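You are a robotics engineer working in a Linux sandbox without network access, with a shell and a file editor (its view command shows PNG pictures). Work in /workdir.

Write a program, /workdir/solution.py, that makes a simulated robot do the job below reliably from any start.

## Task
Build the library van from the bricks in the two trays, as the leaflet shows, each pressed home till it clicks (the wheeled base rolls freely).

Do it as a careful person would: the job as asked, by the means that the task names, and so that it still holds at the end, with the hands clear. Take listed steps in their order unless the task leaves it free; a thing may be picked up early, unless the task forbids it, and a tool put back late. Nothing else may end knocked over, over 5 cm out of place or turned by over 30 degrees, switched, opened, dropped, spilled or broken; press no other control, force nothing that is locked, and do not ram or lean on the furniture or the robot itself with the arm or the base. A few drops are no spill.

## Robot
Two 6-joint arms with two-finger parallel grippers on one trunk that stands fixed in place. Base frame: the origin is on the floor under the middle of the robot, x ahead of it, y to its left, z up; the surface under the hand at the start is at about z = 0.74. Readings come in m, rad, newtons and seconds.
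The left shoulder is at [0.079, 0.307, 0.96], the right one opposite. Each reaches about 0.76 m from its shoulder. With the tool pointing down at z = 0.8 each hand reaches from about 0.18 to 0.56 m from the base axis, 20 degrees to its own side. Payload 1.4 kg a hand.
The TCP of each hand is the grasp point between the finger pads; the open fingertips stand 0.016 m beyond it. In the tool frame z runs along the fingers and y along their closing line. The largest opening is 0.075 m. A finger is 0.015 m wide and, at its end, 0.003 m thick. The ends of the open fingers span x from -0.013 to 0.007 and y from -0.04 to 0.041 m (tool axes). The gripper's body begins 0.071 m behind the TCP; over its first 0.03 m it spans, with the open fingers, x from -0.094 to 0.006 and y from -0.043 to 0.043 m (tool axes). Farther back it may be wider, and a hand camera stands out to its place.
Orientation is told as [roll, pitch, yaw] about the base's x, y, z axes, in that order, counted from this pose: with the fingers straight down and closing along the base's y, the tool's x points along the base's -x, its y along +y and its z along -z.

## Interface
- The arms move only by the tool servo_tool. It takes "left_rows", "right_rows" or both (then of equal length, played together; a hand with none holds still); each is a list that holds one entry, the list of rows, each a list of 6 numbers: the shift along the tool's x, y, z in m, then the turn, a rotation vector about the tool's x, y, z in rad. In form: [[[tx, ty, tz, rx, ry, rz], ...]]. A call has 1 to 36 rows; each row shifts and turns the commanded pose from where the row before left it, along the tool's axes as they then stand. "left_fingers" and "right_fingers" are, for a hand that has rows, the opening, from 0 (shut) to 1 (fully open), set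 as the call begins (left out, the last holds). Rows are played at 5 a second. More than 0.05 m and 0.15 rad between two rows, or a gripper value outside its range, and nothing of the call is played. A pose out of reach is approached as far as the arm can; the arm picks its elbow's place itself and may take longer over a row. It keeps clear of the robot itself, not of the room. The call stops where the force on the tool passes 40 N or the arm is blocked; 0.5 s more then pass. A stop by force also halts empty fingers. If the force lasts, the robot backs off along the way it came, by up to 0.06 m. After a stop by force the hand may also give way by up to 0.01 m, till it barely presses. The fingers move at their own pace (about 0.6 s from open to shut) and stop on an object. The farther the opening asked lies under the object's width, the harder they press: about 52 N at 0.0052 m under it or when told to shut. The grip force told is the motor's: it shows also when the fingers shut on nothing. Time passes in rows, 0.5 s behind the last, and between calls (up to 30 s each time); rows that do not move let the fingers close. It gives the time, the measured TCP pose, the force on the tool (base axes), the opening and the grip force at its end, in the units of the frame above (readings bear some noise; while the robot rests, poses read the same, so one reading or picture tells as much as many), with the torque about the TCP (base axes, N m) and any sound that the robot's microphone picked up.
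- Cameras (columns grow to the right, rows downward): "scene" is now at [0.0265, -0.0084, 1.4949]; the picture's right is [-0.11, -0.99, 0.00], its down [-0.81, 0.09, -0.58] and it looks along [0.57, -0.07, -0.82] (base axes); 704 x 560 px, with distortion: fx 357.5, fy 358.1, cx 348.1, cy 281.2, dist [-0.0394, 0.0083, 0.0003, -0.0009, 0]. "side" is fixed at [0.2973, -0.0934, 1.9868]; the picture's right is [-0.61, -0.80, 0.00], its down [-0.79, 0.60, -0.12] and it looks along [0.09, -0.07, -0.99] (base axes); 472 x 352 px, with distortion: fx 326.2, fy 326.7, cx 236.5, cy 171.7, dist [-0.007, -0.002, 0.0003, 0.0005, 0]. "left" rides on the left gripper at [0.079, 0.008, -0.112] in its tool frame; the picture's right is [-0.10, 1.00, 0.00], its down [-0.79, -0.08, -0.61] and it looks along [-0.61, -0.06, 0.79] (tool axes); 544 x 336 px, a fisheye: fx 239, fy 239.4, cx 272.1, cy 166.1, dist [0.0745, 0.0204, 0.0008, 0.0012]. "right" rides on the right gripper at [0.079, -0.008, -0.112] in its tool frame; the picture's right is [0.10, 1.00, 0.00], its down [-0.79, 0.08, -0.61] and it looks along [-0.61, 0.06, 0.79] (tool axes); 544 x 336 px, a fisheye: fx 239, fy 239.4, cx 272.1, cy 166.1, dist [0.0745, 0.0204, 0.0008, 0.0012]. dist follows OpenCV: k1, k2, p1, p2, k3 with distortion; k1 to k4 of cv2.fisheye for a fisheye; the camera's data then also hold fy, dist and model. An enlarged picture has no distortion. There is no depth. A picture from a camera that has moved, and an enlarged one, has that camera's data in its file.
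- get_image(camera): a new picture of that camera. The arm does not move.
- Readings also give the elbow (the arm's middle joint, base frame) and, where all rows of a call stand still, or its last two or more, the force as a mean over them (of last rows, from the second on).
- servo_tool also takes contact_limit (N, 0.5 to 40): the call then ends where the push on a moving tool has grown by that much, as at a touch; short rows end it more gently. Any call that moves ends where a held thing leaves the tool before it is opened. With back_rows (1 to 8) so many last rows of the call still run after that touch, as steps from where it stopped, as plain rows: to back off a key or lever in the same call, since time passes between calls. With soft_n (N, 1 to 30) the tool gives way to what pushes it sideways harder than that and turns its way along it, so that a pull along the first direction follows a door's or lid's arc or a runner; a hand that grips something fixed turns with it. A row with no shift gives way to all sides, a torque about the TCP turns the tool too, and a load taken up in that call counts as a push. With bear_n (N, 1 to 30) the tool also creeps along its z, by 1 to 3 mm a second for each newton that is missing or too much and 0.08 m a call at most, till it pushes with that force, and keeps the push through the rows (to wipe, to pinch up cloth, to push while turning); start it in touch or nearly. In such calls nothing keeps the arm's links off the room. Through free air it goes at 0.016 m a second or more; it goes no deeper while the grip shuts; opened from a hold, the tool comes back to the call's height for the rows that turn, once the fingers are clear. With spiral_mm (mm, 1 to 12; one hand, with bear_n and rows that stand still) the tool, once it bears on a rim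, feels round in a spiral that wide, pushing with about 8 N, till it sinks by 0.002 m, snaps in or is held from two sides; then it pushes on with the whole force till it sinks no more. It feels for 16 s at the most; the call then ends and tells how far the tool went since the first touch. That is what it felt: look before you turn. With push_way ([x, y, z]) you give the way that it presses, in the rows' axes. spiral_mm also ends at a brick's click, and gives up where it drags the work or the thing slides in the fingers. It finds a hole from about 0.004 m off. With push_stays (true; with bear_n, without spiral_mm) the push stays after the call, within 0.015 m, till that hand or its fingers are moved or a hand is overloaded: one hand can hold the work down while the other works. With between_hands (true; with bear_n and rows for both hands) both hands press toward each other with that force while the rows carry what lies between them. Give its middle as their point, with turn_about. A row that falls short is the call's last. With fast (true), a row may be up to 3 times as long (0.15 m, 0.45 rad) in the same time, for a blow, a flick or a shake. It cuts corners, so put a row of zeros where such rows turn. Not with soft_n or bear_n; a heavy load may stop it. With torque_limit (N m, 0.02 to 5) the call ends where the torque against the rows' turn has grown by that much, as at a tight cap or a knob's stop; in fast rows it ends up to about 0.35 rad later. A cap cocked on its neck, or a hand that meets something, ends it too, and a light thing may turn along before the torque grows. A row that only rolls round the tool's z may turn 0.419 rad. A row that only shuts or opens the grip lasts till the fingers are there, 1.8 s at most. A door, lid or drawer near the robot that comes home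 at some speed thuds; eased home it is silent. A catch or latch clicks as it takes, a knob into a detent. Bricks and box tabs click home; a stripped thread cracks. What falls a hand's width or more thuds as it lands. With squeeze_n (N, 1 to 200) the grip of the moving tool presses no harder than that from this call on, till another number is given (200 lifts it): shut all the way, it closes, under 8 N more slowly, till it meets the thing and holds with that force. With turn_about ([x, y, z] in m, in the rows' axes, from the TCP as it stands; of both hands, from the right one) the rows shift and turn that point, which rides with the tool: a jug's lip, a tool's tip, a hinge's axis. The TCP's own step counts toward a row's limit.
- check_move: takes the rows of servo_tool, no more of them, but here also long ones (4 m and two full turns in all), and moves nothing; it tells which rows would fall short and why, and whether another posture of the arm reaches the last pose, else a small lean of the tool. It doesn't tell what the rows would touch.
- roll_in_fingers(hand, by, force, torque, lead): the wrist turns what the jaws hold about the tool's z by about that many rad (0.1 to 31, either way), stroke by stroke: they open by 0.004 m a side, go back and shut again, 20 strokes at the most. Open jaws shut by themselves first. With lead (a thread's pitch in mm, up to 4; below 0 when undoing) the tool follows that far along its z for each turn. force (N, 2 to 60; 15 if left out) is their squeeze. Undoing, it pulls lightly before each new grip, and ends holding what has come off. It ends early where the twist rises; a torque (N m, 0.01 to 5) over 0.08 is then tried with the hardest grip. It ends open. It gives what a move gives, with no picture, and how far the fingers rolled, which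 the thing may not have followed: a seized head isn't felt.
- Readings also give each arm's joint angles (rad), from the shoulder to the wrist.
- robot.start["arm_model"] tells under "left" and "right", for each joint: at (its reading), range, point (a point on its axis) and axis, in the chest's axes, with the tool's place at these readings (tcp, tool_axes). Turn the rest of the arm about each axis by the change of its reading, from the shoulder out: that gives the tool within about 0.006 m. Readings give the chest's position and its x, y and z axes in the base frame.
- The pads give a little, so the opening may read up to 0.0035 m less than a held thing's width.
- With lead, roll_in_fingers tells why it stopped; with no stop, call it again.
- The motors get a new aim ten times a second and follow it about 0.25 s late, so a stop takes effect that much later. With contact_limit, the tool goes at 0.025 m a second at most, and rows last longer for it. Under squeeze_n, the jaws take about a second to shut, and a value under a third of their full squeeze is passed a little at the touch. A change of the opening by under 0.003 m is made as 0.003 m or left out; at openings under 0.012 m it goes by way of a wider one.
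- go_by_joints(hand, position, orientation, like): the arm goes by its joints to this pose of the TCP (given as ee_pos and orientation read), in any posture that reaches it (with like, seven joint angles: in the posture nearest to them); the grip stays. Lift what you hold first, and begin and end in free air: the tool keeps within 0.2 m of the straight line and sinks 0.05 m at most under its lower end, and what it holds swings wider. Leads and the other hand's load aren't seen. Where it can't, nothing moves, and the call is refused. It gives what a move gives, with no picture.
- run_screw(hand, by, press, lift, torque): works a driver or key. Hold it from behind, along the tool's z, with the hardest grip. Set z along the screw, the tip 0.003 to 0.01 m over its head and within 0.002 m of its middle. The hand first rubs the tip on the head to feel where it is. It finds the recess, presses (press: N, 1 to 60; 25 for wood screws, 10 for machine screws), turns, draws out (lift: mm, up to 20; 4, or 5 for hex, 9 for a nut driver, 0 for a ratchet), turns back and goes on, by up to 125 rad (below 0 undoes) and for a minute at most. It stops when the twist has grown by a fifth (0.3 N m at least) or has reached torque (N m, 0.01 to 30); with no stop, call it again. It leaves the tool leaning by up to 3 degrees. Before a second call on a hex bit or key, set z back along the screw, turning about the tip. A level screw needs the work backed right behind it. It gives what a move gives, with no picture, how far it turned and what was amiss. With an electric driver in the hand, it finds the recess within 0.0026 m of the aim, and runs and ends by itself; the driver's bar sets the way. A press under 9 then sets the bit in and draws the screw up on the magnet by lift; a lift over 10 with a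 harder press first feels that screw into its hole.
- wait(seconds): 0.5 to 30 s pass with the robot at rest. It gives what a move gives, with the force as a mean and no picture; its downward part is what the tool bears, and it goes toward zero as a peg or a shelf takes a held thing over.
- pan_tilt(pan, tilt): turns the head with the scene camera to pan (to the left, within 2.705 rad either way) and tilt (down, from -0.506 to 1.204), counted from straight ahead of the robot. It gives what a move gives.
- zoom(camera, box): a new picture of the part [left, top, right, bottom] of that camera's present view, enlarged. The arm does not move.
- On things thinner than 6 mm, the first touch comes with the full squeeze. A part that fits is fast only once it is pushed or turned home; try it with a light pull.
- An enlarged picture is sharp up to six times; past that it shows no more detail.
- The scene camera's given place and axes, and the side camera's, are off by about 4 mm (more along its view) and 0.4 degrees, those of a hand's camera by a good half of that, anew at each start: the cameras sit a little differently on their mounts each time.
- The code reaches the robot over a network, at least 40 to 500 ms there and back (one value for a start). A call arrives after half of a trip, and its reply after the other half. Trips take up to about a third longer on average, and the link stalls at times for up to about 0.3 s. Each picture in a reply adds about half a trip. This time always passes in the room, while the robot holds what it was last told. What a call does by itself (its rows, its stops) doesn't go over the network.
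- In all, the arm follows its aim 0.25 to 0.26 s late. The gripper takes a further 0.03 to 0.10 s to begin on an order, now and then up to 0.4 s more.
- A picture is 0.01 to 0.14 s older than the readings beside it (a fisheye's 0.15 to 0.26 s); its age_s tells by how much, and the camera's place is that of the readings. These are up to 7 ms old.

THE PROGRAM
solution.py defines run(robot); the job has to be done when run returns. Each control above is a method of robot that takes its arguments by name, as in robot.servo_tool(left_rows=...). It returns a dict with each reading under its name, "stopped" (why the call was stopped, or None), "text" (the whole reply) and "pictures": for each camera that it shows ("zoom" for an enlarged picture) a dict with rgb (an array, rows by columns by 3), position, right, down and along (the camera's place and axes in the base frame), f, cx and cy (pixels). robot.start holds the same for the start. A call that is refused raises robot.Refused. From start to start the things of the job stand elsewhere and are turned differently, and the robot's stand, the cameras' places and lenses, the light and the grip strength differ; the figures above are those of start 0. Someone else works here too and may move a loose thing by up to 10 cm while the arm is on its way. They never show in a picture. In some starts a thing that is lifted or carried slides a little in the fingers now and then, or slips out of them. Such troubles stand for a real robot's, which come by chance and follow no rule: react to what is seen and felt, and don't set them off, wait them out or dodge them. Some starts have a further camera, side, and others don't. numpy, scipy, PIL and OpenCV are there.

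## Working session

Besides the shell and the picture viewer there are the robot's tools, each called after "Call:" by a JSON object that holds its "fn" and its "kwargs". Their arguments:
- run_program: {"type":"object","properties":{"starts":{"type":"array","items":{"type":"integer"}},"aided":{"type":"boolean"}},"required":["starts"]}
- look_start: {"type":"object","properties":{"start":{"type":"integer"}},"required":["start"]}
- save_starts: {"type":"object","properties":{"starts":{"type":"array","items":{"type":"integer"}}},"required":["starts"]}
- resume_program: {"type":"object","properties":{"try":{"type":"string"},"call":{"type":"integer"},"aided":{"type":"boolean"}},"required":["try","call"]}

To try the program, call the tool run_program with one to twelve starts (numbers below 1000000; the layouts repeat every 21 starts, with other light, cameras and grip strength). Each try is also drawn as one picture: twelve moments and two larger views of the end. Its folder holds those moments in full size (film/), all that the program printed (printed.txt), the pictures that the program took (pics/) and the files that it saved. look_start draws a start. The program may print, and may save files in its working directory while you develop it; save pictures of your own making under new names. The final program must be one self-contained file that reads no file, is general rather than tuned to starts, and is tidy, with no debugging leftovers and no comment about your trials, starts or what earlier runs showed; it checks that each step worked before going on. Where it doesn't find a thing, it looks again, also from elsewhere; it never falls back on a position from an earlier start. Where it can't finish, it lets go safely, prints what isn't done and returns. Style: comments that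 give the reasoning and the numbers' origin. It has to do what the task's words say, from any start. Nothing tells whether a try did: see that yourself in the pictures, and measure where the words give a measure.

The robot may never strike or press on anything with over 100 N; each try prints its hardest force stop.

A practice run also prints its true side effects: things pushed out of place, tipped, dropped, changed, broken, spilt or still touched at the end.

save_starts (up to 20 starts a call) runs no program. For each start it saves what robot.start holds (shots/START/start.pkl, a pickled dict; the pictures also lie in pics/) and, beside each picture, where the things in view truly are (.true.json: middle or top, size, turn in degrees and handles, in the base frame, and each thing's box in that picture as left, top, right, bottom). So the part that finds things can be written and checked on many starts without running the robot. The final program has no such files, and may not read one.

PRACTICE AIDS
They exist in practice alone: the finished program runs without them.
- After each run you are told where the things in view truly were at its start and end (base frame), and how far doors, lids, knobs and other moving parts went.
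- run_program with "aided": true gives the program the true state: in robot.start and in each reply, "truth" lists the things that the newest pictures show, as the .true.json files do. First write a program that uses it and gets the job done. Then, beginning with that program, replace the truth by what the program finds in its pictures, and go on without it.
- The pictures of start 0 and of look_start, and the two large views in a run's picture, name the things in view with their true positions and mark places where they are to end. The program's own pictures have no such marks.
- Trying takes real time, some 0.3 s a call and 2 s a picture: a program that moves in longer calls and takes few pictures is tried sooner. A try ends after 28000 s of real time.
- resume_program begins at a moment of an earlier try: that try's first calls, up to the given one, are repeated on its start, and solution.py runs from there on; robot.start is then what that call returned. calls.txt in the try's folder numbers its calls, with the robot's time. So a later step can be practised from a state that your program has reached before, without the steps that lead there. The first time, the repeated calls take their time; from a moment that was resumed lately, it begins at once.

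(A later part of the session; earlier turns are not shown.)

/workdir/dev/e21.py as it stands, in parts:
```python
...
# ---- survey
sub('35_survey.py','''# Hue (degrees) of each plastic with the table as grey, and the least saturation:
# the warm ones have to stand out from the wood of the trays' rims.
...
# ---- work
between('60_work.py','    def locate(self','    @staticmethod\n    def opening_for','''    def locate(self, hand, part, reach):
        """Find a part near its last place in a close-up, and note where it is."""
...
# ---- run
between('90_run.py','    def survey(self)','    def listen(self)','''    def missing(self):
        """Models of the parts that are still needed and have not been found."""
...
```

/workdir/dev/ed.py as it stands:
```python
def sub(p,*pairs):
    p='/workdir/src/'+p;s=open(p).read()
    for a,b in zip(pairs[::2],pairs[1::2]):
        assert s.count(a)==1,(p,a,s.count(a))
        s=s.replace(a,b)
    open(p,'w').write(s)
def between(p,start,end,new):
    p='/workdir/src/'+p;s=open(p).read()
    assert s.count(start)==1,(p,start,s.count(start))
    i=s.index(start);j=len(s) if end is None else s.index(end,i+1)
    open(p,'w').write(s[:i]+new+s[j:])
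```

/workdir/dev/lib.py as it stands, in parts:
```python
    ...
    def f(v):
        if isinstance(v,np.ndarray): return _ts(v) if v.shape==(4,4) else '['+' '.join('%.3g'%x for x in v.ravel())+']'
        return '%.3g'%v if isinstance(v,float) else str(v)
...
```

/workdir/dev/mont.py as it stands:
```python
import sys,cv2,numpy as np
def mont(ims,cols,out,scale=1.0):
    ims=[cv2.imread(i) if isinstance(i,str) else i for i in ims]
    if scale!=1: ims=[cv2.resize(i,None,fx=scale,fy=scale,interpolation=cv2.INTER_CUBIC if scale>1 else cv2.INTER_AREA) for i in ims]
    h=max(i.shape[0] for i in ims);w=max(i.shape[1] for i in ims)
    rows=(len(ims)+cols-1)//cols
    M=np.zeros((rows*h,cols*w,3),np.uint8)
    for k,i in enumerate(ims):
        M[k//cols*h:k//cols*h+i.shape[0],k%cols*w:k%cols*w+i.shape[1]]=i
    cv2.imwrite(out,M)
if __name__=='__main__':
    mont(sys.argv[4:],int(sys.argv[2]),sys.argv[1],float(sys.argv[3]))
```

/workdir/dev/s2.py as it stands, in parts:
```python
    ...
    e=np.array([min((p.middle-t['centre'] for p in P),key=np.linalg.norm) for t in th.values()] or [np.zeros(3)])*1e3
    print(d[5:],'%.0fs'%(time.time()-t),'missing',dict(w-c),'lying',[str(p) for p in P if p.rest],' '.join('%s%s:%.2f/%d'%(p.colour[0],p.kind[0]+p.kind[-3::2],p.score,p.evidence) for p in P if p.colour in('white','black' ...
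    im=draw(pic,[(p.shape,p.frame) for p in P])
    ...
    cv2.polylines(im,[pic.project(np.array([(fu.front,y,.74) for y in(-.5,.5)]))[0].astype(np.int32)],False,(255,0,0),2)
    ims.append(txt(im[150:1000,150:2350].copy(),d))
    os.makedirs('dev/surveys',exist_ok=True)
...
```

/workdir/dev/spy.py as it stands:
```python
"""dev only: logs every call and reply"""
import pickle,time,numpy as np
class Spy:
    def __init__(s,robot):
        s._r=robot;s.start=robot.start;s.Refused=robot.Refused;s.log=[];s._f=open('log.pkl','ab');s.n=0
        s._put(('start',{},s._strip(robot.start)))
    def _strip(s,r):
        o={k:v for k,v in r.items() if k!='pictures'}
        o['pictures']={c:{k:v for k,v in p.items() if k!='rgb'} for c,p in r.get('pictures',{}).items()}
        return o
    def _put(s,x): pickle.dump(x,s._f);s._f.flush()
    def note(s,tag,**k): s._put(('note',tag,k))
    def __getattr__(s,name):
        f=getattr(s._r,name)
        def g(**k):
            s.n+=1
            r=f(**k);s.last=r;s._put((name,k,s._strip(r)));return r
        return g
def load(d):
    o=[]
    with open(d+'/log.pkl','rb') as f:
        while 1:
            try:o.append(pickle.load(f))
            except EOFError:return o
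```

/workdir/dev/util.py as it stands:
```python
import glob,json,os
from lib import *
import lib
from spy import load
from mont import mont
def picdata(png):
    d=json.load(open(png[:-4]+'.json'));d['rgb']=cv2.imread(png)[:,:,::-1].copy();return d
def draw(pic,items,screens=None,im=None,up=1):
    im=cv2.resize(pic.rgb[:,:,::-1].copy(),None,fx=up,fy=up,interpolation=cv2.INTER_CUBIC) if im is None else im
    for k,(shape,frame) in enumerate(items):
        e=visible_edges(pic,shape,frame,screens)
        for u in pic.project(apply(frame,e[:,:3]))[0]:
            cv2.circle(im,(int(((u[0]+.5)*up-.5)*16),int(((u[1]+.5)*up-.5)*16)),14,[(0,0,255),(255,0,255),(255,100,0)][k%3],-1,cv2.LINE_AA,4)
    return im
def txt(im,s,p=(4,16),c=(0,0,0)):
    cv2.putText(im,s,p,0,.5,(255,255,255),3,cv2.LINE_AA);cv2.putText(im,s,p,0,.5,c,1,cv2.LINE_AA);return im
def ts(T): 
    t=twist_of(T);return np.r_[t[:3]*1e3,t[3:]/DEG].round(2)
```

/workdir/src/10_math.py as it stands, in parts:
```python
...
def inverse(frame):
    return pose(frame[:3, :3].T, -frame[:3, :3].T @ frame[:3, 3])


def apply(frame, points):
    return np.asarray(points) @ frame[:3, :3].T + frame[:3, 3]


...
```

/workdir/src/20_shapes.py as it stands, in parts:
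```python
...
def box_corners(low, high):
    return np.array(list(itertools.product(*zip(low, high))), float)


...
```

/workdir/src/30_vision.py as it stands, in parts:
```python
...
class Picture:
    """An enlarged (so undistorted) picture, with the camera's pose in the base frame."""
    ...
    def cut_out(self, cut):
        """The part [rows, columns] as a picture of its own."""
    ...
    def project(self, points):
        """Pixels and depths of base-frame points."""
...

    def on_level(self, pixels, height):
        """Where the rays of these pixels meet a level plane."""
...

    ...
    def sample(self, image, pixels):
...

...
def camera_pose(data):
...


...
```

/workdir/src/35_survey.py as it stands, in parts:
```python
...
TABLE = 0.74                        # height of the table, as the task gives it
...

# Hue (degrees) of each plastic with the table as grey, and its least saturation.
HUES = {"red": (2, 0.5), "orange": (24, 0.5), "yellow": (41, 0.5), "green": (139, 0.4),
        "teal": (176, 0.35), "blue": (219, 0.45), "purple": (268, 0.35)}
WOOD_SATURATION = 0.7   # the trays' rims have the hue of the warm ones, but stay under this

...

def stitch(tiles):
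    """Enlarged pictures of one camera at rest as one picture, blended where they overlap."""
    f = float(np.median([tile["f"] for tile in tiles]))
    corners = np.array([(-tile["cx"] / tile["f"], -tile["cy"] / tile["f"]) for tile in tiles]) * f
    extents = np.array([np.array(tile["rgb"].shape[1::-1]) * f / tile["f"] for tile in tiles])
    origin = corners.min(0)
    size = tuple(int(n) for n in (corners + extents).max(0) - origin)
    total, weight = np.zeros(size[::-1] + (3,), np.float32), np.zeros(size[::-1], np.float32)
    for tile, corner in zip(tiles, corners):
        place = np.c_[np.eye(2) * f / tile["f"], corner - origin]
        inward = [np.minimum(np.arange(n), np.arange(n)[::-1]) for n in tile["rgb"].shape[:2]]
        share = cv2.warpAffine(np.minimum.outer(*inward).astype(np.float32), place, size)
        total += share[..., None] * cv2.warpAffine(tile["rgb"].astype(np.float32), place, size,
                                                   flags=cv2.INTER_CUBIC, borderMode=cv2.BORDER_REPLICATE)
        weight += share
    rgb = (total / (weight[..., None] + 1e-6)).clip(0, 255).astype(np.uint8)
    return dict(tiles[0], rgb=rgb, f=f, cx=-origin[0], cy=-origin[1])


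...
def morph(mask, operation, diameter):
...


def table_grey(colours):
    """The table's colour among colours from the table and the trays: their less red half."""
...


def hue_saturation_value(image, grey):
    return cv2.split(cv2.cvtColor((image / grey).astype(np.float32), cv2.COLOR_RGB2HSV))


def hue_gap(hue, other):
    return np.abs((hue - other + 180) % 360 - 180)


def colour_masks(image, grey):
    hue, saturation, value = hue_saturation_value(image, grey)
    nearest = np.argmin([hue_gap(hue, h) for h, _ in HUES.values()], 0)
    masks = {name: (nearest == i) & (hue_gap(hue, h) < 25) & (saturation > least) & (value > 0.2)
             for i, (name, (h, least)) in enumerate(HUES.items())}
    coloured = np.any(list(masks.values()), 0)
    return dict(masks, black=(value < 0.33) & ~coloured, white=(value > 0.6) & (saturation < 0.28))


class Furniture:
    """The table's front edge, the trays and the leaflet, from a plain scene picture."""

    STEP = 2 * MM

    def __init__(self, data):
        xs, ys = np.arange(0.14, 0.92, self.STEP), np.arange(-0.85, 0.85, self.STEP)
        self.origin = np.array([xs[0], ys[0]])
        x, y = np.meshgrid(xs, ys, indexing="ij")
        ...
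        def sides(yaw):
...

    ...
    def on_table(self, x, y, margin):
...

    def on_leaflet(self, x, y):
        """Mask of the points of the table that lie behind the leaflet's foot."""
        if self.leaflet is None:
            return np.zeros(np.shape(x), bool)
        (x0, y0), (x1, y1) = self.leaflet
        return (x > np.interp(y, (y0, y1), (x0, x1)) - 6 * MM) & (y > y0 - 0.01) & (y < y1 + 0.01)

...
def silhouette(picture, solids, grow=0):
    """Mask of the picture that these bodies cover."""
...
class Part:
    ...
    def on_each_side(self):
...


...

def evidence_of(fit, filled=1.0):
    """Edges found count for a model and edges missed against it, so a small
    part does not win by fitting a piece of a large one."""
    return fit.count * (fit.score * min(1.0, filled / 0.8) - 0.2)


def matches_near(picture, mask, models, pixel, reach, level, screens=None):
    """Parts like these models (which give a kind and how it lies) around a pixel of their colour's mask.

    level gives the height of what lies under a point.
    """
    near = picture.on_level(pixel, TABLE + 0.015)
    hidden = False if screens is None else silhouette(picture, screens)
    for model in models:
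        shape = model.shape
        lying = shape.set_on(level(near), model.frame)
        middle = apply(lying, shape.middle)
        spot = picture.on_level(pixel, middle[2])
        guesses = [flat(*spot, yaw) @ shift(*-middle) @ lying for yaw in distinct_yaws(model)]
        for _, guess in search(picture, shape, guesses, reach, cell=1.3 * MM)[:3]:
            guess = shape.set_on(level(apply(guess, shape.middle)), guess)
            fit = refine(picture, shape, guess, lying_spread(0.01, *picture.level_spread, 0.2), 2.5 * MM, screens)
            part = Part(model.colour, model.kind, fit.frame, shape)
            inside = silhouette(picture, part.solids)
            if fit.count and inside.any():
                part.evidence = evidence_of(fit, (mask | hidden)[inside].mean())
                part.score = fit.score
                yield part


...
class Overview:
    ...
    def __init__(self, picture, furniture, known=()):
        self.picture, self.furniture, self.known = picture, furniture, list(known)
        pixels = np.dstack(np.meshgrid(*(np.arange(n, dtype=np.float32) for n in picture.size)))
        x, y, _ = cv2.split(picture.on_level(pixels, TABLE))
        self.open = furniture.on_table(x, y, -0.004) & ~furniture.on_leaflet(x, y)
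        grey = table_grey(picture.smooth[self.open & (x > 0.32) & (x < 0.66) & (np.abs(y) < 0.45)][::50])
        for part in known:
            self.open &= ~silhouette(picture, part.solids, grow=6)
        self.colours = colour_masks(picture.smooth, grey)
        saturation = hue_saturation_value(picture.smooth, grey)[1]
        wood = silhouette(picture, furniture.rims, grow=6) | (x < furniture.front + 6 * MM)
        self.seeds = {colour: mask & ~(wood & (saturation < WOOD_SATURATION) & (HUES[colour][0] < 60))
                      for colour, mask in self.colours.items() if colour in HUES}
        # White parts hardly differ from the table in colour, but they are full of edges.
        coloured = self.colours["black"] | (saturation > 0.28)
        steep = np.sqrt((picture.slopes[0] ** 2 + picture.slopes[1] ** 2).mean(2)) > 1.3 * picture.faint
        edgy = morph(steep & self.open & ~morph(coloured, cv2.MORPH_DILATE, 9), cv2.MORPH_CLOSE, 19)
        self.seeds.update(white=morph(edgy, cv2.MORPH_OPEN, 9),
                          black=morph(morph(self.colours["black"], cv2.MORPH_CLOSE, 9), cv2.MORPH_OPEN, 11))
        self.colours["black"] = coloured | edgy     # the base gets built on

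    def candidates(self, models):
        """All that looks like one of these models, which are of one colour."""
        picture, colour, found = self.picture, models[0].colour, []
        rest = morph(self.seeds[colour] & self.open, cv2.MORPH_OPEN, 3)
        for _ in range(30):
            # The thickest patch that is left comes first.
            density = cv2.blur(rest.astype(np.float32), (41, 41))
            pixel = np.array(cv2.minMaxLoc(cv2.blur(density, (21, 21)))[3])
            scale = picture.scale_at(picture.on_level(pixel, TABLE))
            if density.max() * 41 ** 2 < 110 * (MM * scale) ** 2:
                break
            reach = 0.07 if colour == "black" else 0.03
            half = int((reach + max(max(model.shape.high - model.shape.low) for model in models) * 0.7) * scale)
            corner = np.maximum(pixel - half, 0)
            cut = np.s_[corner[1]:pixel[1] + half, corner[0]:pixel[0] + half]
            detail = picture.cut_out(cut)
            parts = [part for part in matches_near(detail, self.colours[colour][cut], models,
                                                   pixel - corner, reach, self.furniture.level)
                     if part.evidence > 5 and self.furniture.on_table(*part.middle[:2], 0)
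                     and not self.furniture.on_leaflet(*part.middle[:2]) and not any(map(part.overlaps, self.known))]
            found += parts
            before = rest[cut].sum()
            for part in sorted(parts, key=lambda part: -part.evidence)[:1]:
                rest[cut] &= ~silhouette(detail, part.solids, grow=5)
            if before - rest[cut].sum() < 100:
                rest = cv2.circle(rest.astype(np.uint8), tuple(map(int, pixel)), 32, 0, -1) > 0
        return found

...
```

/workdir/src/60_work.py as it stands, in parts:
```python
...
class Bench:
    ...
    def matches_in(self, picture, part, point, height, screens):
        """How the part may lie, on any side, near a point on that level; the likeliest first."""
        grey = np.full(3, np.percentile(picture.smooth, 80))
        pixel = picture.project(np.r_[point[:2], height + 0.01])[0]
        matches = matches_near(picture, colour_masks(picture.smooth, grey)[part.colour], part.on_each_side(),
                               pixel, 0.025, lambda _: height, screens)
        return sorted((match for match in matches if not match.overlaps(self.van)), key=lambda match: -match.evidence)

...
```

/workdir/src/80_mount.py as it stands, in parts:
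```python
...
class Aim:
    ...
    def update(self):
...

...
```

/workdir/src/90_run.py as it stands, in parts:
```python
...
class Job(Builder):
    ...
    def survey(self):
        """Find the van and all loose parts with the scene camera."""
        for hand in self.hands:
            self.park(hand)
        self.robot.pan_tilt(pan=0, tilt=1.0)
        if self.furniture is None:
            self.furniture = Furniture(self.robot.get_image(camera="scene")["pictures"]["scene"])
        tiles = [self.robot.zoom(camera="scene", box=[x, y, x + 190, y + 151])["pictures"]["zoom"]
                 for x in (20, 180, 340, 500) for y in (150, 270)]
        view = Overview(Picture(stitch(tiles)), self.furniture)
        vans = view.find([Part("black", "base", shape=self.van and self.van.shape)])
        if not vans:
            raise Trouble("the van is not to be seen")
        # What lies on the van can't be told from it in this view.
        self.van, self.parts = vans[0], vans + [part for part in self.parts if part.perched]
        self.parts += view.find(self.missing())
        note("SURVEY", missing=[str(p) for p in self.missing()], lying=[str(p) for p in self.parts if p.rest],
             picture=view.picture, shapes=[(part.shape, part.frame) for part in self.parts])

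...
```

```bash
cd /workdir; cat runs/028_start38/printed.txt | tail; for d in runs/028_*; do echo $d $(grep -E "SURVEY|SITE" $d/notes.txt | cut -c1-200); done; export OMP_NUM_THREADS=1 OPENBLAS_NUM_THREADS=1
(python dev/s2.py runs/028_start{25,31,32,33} > /tmp/a.txt 2>&1; cp dev/m1.png dev/m2.png) & python dev/s2.py runs/028_start{35,36,37,39,40} > /tmp/b.txt 2>&1; wait; cat /tmp/a.txt /tmp/b.txt
```

```text
runs/028_start25 12 SURVEY missing=[] lying=[] 14 SITE hand=right site=[380.0 -140.0 740.0 0.0 0.0 116.6] reach=0.358
runs/028_start31 12 SURVEY missing=[] lying=[] 14 SITE hand=left site=[390.0 120.0 740.0 0.0 0.0 61.4] reach=0.376
runs/028_start32 12 SURVEY missing=[] lying=[] 14 SITE hand=right site=[340.0 -170.0 740.0 0.0 0.0 114.9] reach=0.309
runs/028_start33 12 SURVEY missing=[] lying=[] 14 SITE hand=right site=[390.0 -120.0 740.0 0.0 0.0 118.6] reach=0.376
runs/028_start35 12 SURVEY missing=[] lying=[] 14 SITE hand=right site=[390.0 -150.0 740.0 0.0 0.0 114.4] reach=0.362
runs/028_start36 12 SURVEY missing=[] lying=[] 14 SITE hand=left site=[360.0 80.0 740.0 0.0 0.0 53.7] reach=0.372
runs/028_start37 12 SURVEY missing=[] lying=['green brick 1x2'] 14 SITE hand=right site=[390.0 -170.0 740.0 0.0 0.0 111.5] reach=0.355
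runs/028_start38
runs/028_start39 12 SURVEY missing=[] lying=[] 14 SITE hand=left site=[350.0 120.0 740.0 0.0 0.0 58.2] reach=0.341
runs/028_start40 12 SURVEY missing=[] lying=[] 14 SITE hand=right site=[400.0 -160.0 740.0 0.0 0.0 112.4] reach=0.368
028_start25 12s missing {} lying [] bbae:0.38/315 wp34:0.43/145 ww14:0.46/112 ww12:0.52/81 ww14:0.38/74 ww12:0.47/73 err [ 4.6  3.4 -0. ] [1.5 3.4 0.4]
028_start31 9s missing {} lying [] bbae:0.35/285 or11:0.32/10 ww14:0.57/150 wp34:0.40/130 ww14:0.40/83 ww12:0.38/46 ww12:0.33/33 err [-2.7  6.3 -0. ] [1.5 2.6 0.4]
028_start32 12s missing {} lying [] bbae:0.32/214 gb12:0.45/16 ys22:0.48/14 or11:0.27/6 wp34:0.42/137 ww14:0.46/109 ww14:0.43/91 ww12:0.43/56 ww12:0.34/36 err [-3.9 -5.6 -0. ] [1.7 2.1 0.4]
028_start33 11s missing {} lying [] bbae:0.41/370 or11:0.39/17 wp34:0.46/165 ww14:0.54/148 ww14:0.45/109 ww12:0.44/61 ww12:0.38/46 err [-3.9 -0.4 -0.1] [3.6 2.2 0.4]
028_start35 10s missing {} lying [] bbae:0.40/354 wp34:0.51/200 ww14:0.45/114 ww14:0.47/112 ww12:0.47/69 ww12:0.39/49 err [-1.9  1.6 -0.1] [2.7 2.5 0.4]
028_start36 11s missing {} lying [] bbae:0.48/498 or11:0.39/18 wp34:0.50/194 ww14:0.46/108 ww14:0.44/97 ww12:0.46/69 ww12:0.45/64 err [ 5.2 -0.7 -0.1] [1.7 4.3 0.4]
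028_start37 12s missing {} lying ['green brick 1x2'] bbae:0.38/321 gb12:0.51/5 wp34:0.51/198 ww14:0.47/109 ww14:0.46/105 ww12:0.40/53 ww12:0.30/25 err [-0.1  2.9 -0.1] [3.5 4.6 0.4]
028_start39 13s missing {} lying [] bbae:0.51/554 wp34:0.58/246 ww14:0.67/193 ww14:0.46/106 ww12:0.50/80 ww12:0.49/77 err [-6.1  3.3 -0. ] [2.2 1.5 0.4]
028_start40 12s missing {} lying [] bbae:0.48/504 or11:0.41/19 wp34:0.61/263 ww14:0.57/149 ww14:0.55/144 ww12:0.50/77 ww12:0.48/71 err [-0.8  0.9 -0.1] [3.2 1.1 0.4]grep: runs/028_start38/notes.txt: No such file or directory
```

View /workdir/runs/028_start38/pics/004_scene.png

```text
The path /workdir/runs/028_start38/pics/004_scene.png does not exist. Please provide a valid path.
```

```bash
cd /workdir; ls runs/028_start38 runs/028_start38/pics; cat runs/028_start38/calls.txt; ls -la runs/028_start38; df -h /workdir; free -m
```

```text
runs/028_start38:
calls.txt
film
film.png
log.pkl
pics
printed.txt
solution.py

runs/028_start38/pics:
000_left.json
000_left.png
000_right.json
000_right.png
000_scene.json
000_scene.png
000_side.json
000_side.png
005_scene.json
005_scene.png
006_zoom.json
006_zoom.png
007_zoom.json
007_zoom.png
008_zoom.json
008_zoom.png
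009_zoom.json
009_zoom.png
010_zoom.json
010_zoom.png
011_zoom.json
011_zoom.png
012_zoom.json
012_zoom.png
013_zoom.json
013_zoom.png
1 2.8 s servo_tool
2 5.7 s servo_tool
3 7.0 s pan_tilt
4 7.2 s get_image
5 7.7 s zoom
6 8.1 s zoom
7 8.4 s zoom
8 8.8 s zoom
9 9.1 s zoom
10 9.5 s zoom
11 9.8 s zoom
12 10.1 s zoom
total 1180
drwxr-xr-x  4 agent agent    4096 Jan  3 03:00 .
drwxr-xr-x 52 agent agent    4096 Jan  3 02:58 ..
-rw-r--r--  1 agent agent     181 Jan  1  1970 calls.txt
drwxr-xr-x  2 agent agent    4096 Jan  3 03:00 film
-rw-r--r--  1 agent agent 1162915 Jan  1  1970 film.png
-rw-r--r--  1 agent agent   17870 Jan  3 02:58 log.pkl
drwxr-xr-x  2 agent agent    4096 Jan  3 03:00 pics
-rw-r--r--  1 agent agent       0 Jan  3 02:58 printed.txt
-rw-r--r--  1 agent agent     357 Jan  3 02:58 solution.py
Filesystem      Size  Used Avail Use% Mounted on
/dev/vda        252G  3.6G   78G   5% /
               total        used        free      shared  buff/cache   available
Mem:            3984         347        3519          13         338        3637
Swap:              0           0           0
```

View /workdir/runs/028_start38/film.png

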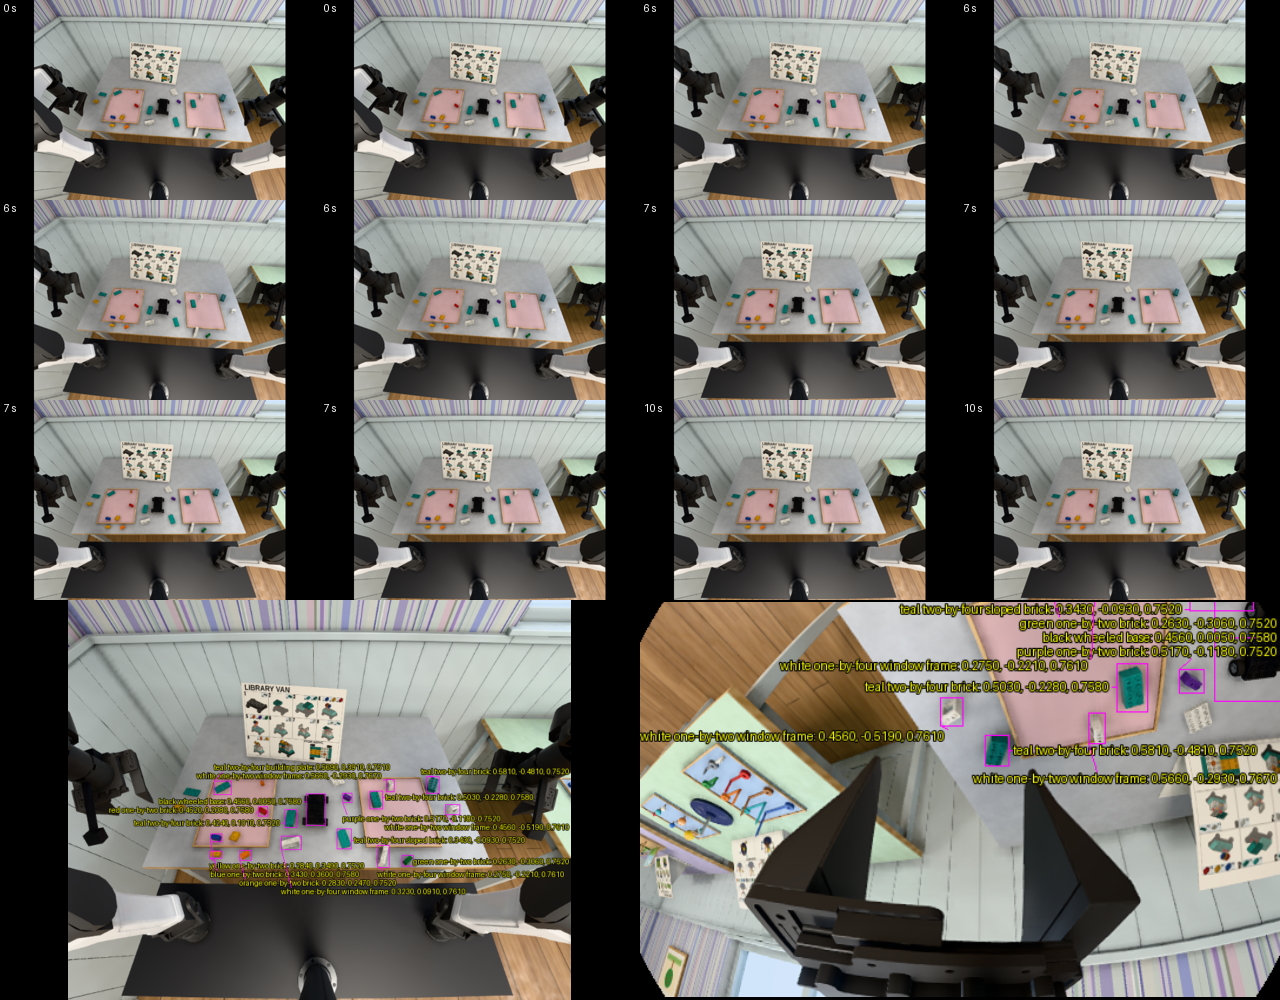

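```bash
cd /workdir; export OMP_NUM_THREADS=1 OPENBLAS_NUM_THREADS=1; /usr/bin/time -v timeout 200 python -X faulthandler dev/s2.py runs/028_start38 2>&1 | grep -E "028|Maximum res|Error|File|Elapsed|Fatal|signal" | head -20; /usr/bin/time -v timeout 200 python -X faulthandler dev/s2.py runs/028_start37 2>&1 | grep -E "028|Maximum res|Error|File|Elapsed" | head -20; dmesg 2>/dev/null | tail -5
```

```text
(no output)
```

```bash
cd /workdir; export OMP_NUM_THREADS=1 OPENBLAS_NUM_THREADS=1; echo "import resource;print('maxrss MB',resource.getrusage(0).ru_maxrss/1024)" >> dev/s2.py; timeout 200 python -X faulthandler dev/s2.py runs/028_start38 2>&1 | tail -12; echo rc $?;  timeout 200 python -X faulthandler dev/s2.py runs/028_start37 2>&1 | tail -3
```

```text
028_start38 10s missing {} lying [] bbae:0.44/424 or11:0.39/17 wp34:0.38/118 ww14:0.47/106 ww14:0.46/105 ww12:0.38/46 ww12:0.38/45 err [ 0.8 -1.6  0. ] [2.2 3.8 0.4]
maxrss MB 539.35546875
rc 0
028_start37 12s missing {} lying ['green brick 1x2'] bbae:0.38/321 gb12:0.51/5 wp34:0.51/198 ww14:0.47/109 ww14:0.46/105 ww12:0.40/53 ww12:0.30/25 err [-0.1  2.9 -0.1] [3.5 4.6 0.4]
maxrss MB 539.515625
```

View /workdir/dev/m1.png

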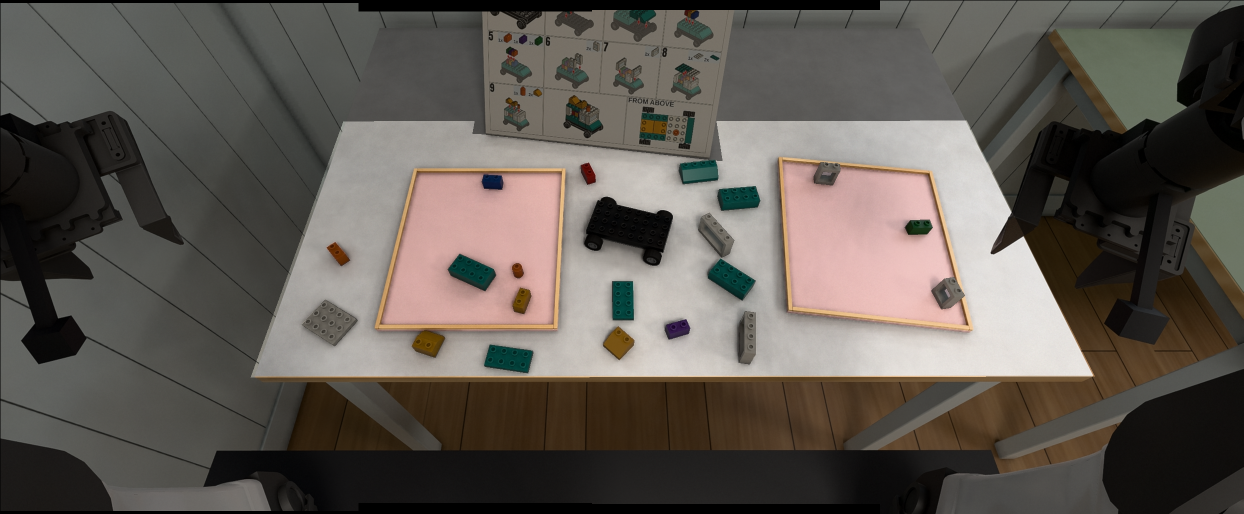

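```bash
cd /workdir; cat > dev/t10.py <<'EOF'
import sys,time,pickle,collections; sys.path.insert(0,'/workdir/dev')
from util import *
for d in sys.argv[1:]:
    fu,P=pickle.load(open(f'dev/surveys/{d.split("start")[1]}.pkl','rb'))
    Z=[picdata(f) for f in sorted(glob.glob(f'{d}/pics/*_zoom.png'),key=lambda f:int(f.split('/')[-1].split('_')[0]))[:8]]
    pic=Picture(stitch(Z))
    g=np.array([(x,y,TABLE) for x in np.arange(.32,.66,.005) for y in np.arange(-.45,.45,.005)])
    grey=table_grey(pic.sample(pic.smooth,pic.project(g)[0]))
    h,s,v=hue_saturation_value(pic.smooth,grey);o=[]
    for c in list(HUES)+['white']:
        for p in [p for p in P if p.colour==c and (c not in('teal','white','yellow') or p.kind in('plate 2x4','plate 3x4','slope 2x2'))][:2 if c=='orange' else 1]:
            p.shape=SHAPES[p.kind];m=morph(silhouette(pic,p.solids),cv2.MORPH_ERODE,5)
            o.append('%s h%d s%.2f v%.2f-%.2f'%(c[:2],np.median((h[m]+30)%360-30),np.percentile(s[m],20),*np.percentile(v[m],[15,70])))
    print(d.split('start')[1],grey.round(),' | '.join(o),flush=True)
EOF
export OMP_NUM_THREADS=1 OPENBLAS_NUM_THREADS=1; python dev/t10.py runs/028_start{31,32,33,37,39,40} runs/023_start{2,3}
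```

```text
31 [191. 192. 196.] re h1 s0.83 v0.63-0.80 | or h24 s0.85 v0.86-1.04 | or h24 s0.86 v0.98-1.16 | ye h39 s0.82 v0.95-1.13 | gr h138 s0.64 v0.52-0.69 | te h176 s0.86 v0.65-0.75 | bl h223 s0.64 v0.57-0.72 | pu h269 s0.59 v0.61-0.76 | wh h40 s0.08 v0.96-1.15
32 [177. 182. 187.] re h1 s0.88 v0.81-0.93 | or h22 s0.73 v1.10-1.32 | or h24 s0.88 v0.94-1.12 | ye h40 s0.92 v0.98-1.12 | gr h128 s0.48 v0.35-0.62 | te h176 s0.88 v0.65-0.74 | bl h216 s0.80 v0.55-0.76 | pu h267 s0.51 v0.50-0.73 | wh h40 s0.07 v1.11-1.31
33 [175. 172. 173.] re h1 s0.79 v0.78-1.09 | or h25 s0.86 v0.99-1.21 | or h24 s0.88 v1.02-1.21 | ye h39 s0.87 v0.99-1.26 | gr h140 s0.73 v0.44-0.68 | te h176 s0.87 v0.57-0.72 | bl h218 s0.75 v0.65-0.82 | pu h275 s0.63 v0.45-0.60 | wh h42 s0.07 v0.96-1.19
37 [173. 169. 164.] re h3 s0.79 v0.79-1.00 | or h26 s0.90 v1.00-1.17 | or h23 s0.83 v0.96-1.22 | ye h38 s0.78 v1.23-1.36 | gr h124 s0.45 v0.41-0.65 | te h175 s0.88 v0.66-0.75 | bl h222 s0.78 v0.61-0.75 | pu h268 s0.47 v0.71-0.87 | wh h41 s0.07 v0.99-1.16
39 [165. 164. 162.] re h3 s0.90 v0.80-0.96 | or h25 s0.87 v1.08-1.33 | or h26 s0.88 v0.93-1.18 | ye h40 s0.82 v1.00-1.33 | gr h128 s0.73 v0.41-0.62 | te h175 s0.87 v0.55-0.71 | bl h216 s0.75 v0.66-0.84 | pu h273 s0.67 v0.48-0.76 | wh h42 s0.07 v1.01-1.27
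40 [163. 168. 171.] re h2 s0.71 v0.95-1.19 | or h24 s0.84 v1.06-1.30 | or h25 s0.88 v0.93-1.18 | ye h39 s0.90 v0.93-1.37 | gr h130 s0.48 v0.34-0.56 | te h175 s0.88 v0.69-0.86 | bl h219 s0.54 v0.55-0.72 | pu h276 s0.69 v0.45-0.64 | wh h38 s0.08 v0.96-1.23
2 [159. 163. 167.] re h2 s0.83 v0.81-0.94 | or h22 s0.81 v1.02-1.23 | or h24 s0.86 v0.96-1.14 | ye h40 s0.75 v0.97-1.18 | gr h138 s0.48 v0.46-0.72 | te h176 s0.88 v0.46-0.58 | bl h218 s0.52 v0.65-0.78 | pu h269 s0.63 v0.56-0.73 | wh h42 s0.07 v0.98-1.18
3 [198. 196. 197.] re h1 s0.83 v0.79-0.92 | or h24 s0.84 v1.05-1.23 | or h22 s0.72 v1.03-1.24 | ye h40 s0.79 v0.85-1.11 | gr h140 s0.65 v0.57-0.69 | te h176 s0.87 v0.66-0.75 | bl h217 s0.79 v0.62-0.78 | pu h269 s0.45 v0.50-0.68 | wh h40 s0.06 v1.06-1.23
```

```bash
cd /workdir; cat > dev/t11.py <<'EOF'
import sys,time,pickle,collections; sys.path.insert(0,'/workdir/dev')
from util import *
ims=[]
for d,c,k in [('028_start37','green',''),('028_start32','green',''),('028_start40','green',''),('028_start32','orange','round'),('028_start31','orange','round'),('023_start2','orange','round'),('028_start32','yellow','slope'),('028_start37','purple','')]:
    fu,P=pickle.load(open(f'dev/surveys/{d.split("start")[1]}.pkl','rb'));d='runs/'+d
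    Z=[picdata(f) for f in sorted(glob.glob(f'{d}/pics/*_zoom.png'),key=lambda f:int(f.split('/')[-1].split('_')[0]))[:8]]
    pic=Picture(stitch(Z))
    g=np.array([(x,y,TABLE) for x in np.arange(.32,.66,.005) for y in np.arange(-.45,.45,.005)])
    grey=table_grey(pic.sample(pic.smooth,pic.project(g)[0]))
    p=min([p for p in P if p.colour==c and k in p.kind],key=lambda p:p.evidence);p.shape=SHAPES[p.kind]
    u=pic.project(p.middle)[0].astype(int);q=pic.cut_out(np.s_[u[1]-40:u[1]+40,u[0]-40:u[0]+40])
    h,s,v=hue_saturation_value(q.smooth,grey);M=colour_masks(q.smooth,grey)[c]
    up=lambda a:cv2.resize(a,None,fx=2,fy=2,interpolation=cv2.INTER_NEAREST)
    g3=lambda a:up(np.dstack([np.clip(a,0,255).astype(np.uint8)]*3))
    ims.append(np.vstack([up(q.rgb[:,:,::-1]),draw(q,[(p.shape,p.frame)],up=2),g3(M*255),g3(s*255),g3(128+((h-HUES[c][0]+180)%360-180)*2)]))
cv2.imwrite('dev/m1.png',np.hstack(ims))
EOF
export OMP_NUM_THREADS=1 OPENBLAS_NUM_THREADS=1; python dev/t11.py
```

```text
(no output)
```

View /workdir/dev/m1.png

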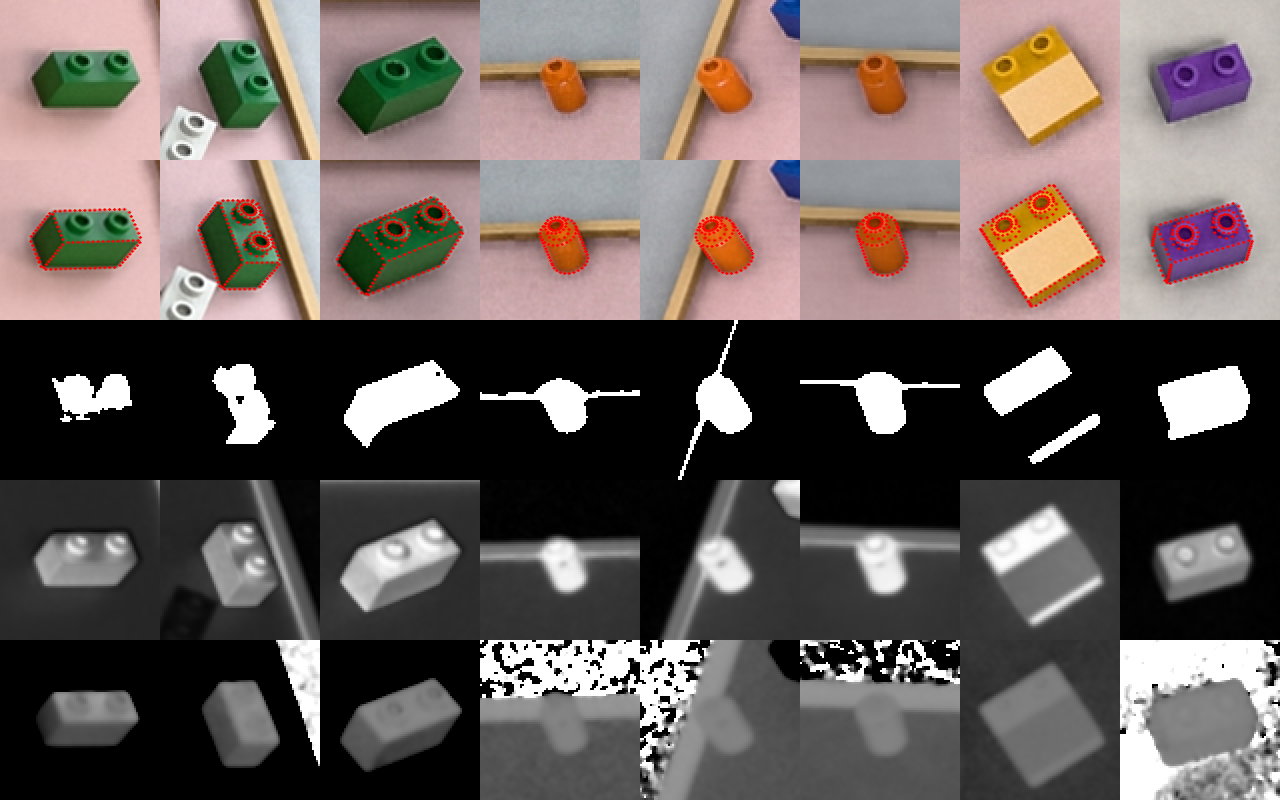

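```bash
cd /workdir; cat > dev/e22.py <<'EOF'
from ed import *
between('35_survey.py','# Hue (degrees) of each plastic','WOOD_SATURATION','''# Range of hue (degrees) of each plastic with the table as grey, and its least saturation.
HUES = {"red": (-20, 13, 0.5), "orange": (13, 32, 0.5), "yellow": (32, 60, 0.5), "green": (85, 157, 0.3),
        "teal": (157, 197, 0.35), "blue": (197, 243, 0.4), "purple": (243, 300, 0.3)}
''')
between('35_survey.py','def stitch(tiles):','    total, weight','''def stitch(tiles, points):
    """Enlarged pictures of one camera at rest, blended into one picture that just holds these points."""
    f = float(np.median([tile["f"] for tile in tiles]))
    corners = np.array([(-tile["cx"] / tile["f"], -tile["cy"] / tile["f"]) for tile in tiles]) * f
    local = apply(inverse(camera_pose(tiles[0])), points)
    pixels = f * local[:, :2] / local[:, 2:]
    origin, size = pixels.min(0), tuple(int(n) for n in np.ptp(pixels, axis=0))
''')
between('35_survey.py','def hue_saturation_value','class Furniture','''def hue_saturation_value(image, grey):
    return cv2.split(cv2.cvtColor(image / np.float32(grey), cv2.COLOR_RGB2HSV))


def hue_gap(hue, other):
    return np.abs((hue - other + 180) % 360 - 180)


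def colour_mask(colour, hue, saturation, value, lenient=False):
    """Where a picture has that colour; if lenient, also under glare or with the tray mirrored in it."""
    if colour == "white":
        return (value > 0.6) & (saturation < 0.28)
    low, high, least = HUES[colour]
    return ((hue_gap(hue, (low + high) / 2) < (high - low) / 2 + 5 * lenient)
            & (saturation > least * (0.6 if lenient else 1)) & (value > 0.2))


''')
sub('35_survey.py','''    def on_leaflet(self, x, y):''','''    def work_space(self):
        """Corners of the space over the table in which the parts lie."""
        return box_corners((self.front - 0.02, self.sides[0] - 0.02, TABLE), (0.76, self.sides[1] + 0.02, TABLE + 0.05))

    def on_leaflet(self, x, y):''',
'''def evidence_of(fit, filled=1.0):
    """Edges found count for a model and edges missed against it, so a small
    part does not win by fitting a piece of a large one."""
    return fit.count * (fit.score * min(1.0, filled / 0.8) - 0.2)
''','''def evidence_of(fit, filled=1.0, coloured=False):
    """Edges found count for a model and edges missed against it, so a small part does not
    win by fitting a piece of a large one. It also counts how far its colour fills it."""
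    return fit.count * ((fit.score + 0.1 * coloured) * min(1.0, filled / 0.8) - 0.2)
''',
'''(mask | hidden)[inside].mean())''','''(mask | hidden)[inside].mean(), model.colour in HUES)''')
between('35_survey.py','''        pixels = np.dstack(np.meshgrid''','    def candidates','''        corners = np.float32([(0, 0), (1, 0), (1, 1), (0, 1)] * picture.size)
        to_table = cv2.getPerspectiveTransform(corners, np.float32(picture.on_level(corners, TABLE)[:, :2]))
        x, y = cv2.split(cv2.perspectiveTransform(
            np.dstack(np.meshgrid(*(np.arange(n, dtype=np.float32) for n in picture.size))), to_table))
        self.open = furniture.on_table(x, y, -0.004) & ~furniture.on_leaflet(x, y)
        grey = table_grey(picture.smooth[self.open & (x > 0.32) & (x < 0.66) & (np.abs(y) < 0.45)][::50])
        for part in known:
            self.open &= ~silhouette(picture, part.solids, grow=6)
        _, saturation, value = tones = hue_saturation_value(picture.smooth, grey)
        # Seeds are where a part surely is, and colours all that may belong to it.
        self.colours = {colour: colour_mask(colour, *tones, lenient=True) for colour in (*HUES, "white")}
        self.seeds = {colour: colour_mask(colour, *tones) for colour in HUES}
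        black = (value < 0.33) & ~np.any(list(self.seeds.values()), 0)
        wood = silhouette(picture, furniture.rims, grow=6) | (x < furniture.front + 6 * MM)
        for colour in ("red", "orange", "yellow"):
            self.seeds[colour] &= ~wood | (saturation > WOOD_SATURATION)
        # White parts hardly differ from the table in colour, but they are full of edges.
        coloured = black | (saturation > 0.28)
        steep = cv2.magnitude(*picture.slopes).mean(2) > 1.3 * picture.faint
        edgy = morph(steep & self.open & ~morph(coloured, cv2.MORPH_DILATE, 9), cv2.MORPH_CLOSE, 19)
        self.seeds.update(white=morph(edgy, cv2.MORPH_OPEN, 9),
                          black=morph(morph(black, cv2.MORPH_CLOSE, 9), cv2.MORPH_OPEN, 11))
        self.colours["black"] = coloured | edgy     # the base gets built on

''')
sub('60_work.py','''        grey = np.full(3, np.percentile(picture.smooth, 80))
        pixel = picture.project(np.r_[point[:2], height + 0.01])[0]
        matches = matches_near(picture, colour_masks(picture.smooth, grey)[part.colour], part.on_each_side(),
''','''        tones = hue_saturation_value(picture.smooth, np.percentile(picture.smooth, 80))
        pixel = picture.project(np.r_[point[:2], height + 0.01])[0]
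        matches = matches_near(picture, colour_mask(part.colour, *tones, lenient=True), part.on_each_side(),
''')
sub('90_run.py','Picture(stitch(tiles))','Picture(stitch(tiles, self.furniture.work_space()))')
EOF
python dev/e22.py; sed -i 's/stitch(Z)/stitch(Z,fu.work_space())/; s/im\[150:1000,150:2350\]/im/' dev/s2.py dev/t9.py; sed -i 's/p.evidence<20/p.evidence<30/' dev/s2.py
export OMP_NUM_THREADS=1 OPENBLAS_NUM_THREADS=1; python dev/t9.py
(python dev/s2.py runs/028_start{25,31,32,33,35,36} runs/005_start{0,6,8} runs/025_start7 > /tmp/a.txt 2>&1) & python dev/s2.py runs/028_start{37,38,39,40} runs/023_start{1,2,3,5} > /tmp/b.txt 2>&1; wait; cat /tmp/a.txt /tmp/b.txt
```

```text
0 rss 10 max 10 cpu 0.0
import rss 82 max 82 cpu 0.4
fu rss 95 max 143 cpu 0.6
(563, 704, 3)
stitch rss 113 max 148 cpu 1.0
(545, 1855, 3)
pic rss 147 max 148 cpu 1.1
ov rss 174 max 197 cpu 1.3
base rss 178 max 220 cpu 2.7
parts rss 205 max 220 cpu 10.6
028_start25 10s missing {} lying [] bbae:0.38/313 wp34:0.43/143 ww14:0.46/113 ww12:0.51/79 ww14:0.38/73 ww12:0.47/73 err [ 4.6  3.4 -0. ] [1.5 3.4 0.4]
028_start31 7s missing {} lying [] bbae:0.35/283 or11:0.32/19 ww14:0.57/150 wp34:0.40/128 ww14:0.40/83 ww12:0.38/46 ww12:0.33/32 err [-2.7  6.3 -0. ] [1.5 2.6 0.4]
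028_start32 9s missing {} lying [] bbae:0.32/218 or11:0.28/16 wp34:0.41/136 ww14:0.45/106 ww14:0.43/91 ww12:0.43/57 ww12:0.33/35 err [-3.9 -5.6 -0. ] [1.7 2.1 0.4]
028_start33 9s missing {} lying [] bbae:0.41/370 or11:0.39/27 wp34:0.46/164 ww14:0.54/147 ww14:0.45/108 ww12:0.44/60 ww12:0.38/44 err [-3.9 -0.4 -0.1] [3.6 2.2 0.4]
028_start35 9s missing {} lying [] bbae:0.40/358 wp34:0.52/202 ww14:0.45/114 ww14:0.47/113 ww12:0.47/69 ww12:0.39/48 err [-1.9  1.6 -0.1] [2.7 2.5 0.4]
028_start36 9s missing {} lying [] bbae:0.48/500 or11:0.38/26 wp34:0.50/192 ww14:0.47/112 ww14:0.43/96 ww12:0.47/70 ww12:0.45/64 err [ 5.2 -0.7 -0.1] [1.6 4.3 0.4]
005_start0 11s missing {} lying [] bbae:0.48/487 wp34:0.50/192 ww14:0.60/176 ww14:0.42/89 ww12:0.50/77 ww12:0.39/51 err [-1.5  4.1 -0. ] [1.7 1.3 0.4]
005_start6 11s missing {} lying [] bbae:0.35/263 ww14:0.53/136 wp34:0.41/131 ww14:0.49/117 ww12:0.50/77 ww12:0.48/70 err [12.5  6.7  0.1] [3.7 6.8 0.9]
005_start8 8s missing {} lying [] bbae:0.40/366 wp34:0.43/147 ww14:0.46/109 ww14:0.43/103 ww12:0.46/67 ww12:0.40/50 err [ 0.1  1.5 -0. ] [1.3 1.3 0.4]
025_start7 7s missing {} lying [] bbae:0.43/419 or11:0.42/29 wp34:0.43/147 ww14:0.45/108 ww14:0.43/92 ww12:0.49/77 ww12:0.41/52 err [ 0.1 -3.3 -0. ] [0.9 1.7 0.4]
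maxrss MB 442.4375
028_start37 10s missing {} lying [] bbae:0.38/320 wp34:0.51/196 ww14:0.46/108 ww14:0.45/103 ww12:0.39/51 ww12:0.29/24 err [ 0.1  2.7 -0.1] [0.9 1.8 0.4]
028_start38 8s missing {} lying [] bbae:0.43/421 or11:0.39/27 wp34:0.38/114 ww14:0.46/104 ww14:0.45/102 ww12:0.38/46 ww12:0.38/44 err [ 0.8 -1.6  0. ] [2.3 3.8 0.4]
028_start39 11s missing {} lying [] bbae:0.51/553 wp34:0.58/245 ww14:0.67/194 ww14:0.46/107 ww12:0.50/80 ww12:0.49/77 err [-6.1  3.3 -0. ] [2.2 1.5 0.4]
028_start40 12s missing {} lying [] bbae:0.48/505 or11:0.41/28 wp34:0.61/262 ww14:0.57/150 ww14:0.55/143 ww12:0.50/78 ww12:0.49/74 err [-0.8  0.9 -0.1] [3.2 1.1 0.4]
023_start1 9s missing {} lying [] bbae:0.46/468 wp34:0.47/170 ww14:0.51/129 ww14:0.43/93 ww12:0.50/74 ww12:0.43/60 err [1.8 0.2 0. ] [1.4 2.4 0.4]
023_start2 9s missing {} lying [] bbae:0.47/471 or11:0.35/23 wp34:0.43/146 ww14:0.45/111 ww14:0.43/94 ww12:0.45/62 ww12:0.42/54 err [ 9.8 -2.9 -0. ] [2.1 1.6 0.4]
023_start3 9s missing {} lying [] bbae:0.34/252 or11:0.39/27 wp34:0.38/113 ww14:0.37/67 ww14:0.36/66 ww12:0.43/58 ww12:0.38/45 err [-2.5 -0.7 -0.1] [2.3 5.3 0.5]
023_start5 9s missing {} lying [] bbae:0.33/244 wp34:0.43/150 ww14:0.44/100 ww14:0.35/59 ww12:0.39/49 ww12:0.38/46 err [ 2.2  1.9 -0. ] [1.3 2.7 0.4]
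maxrss MB 427.4921875
```

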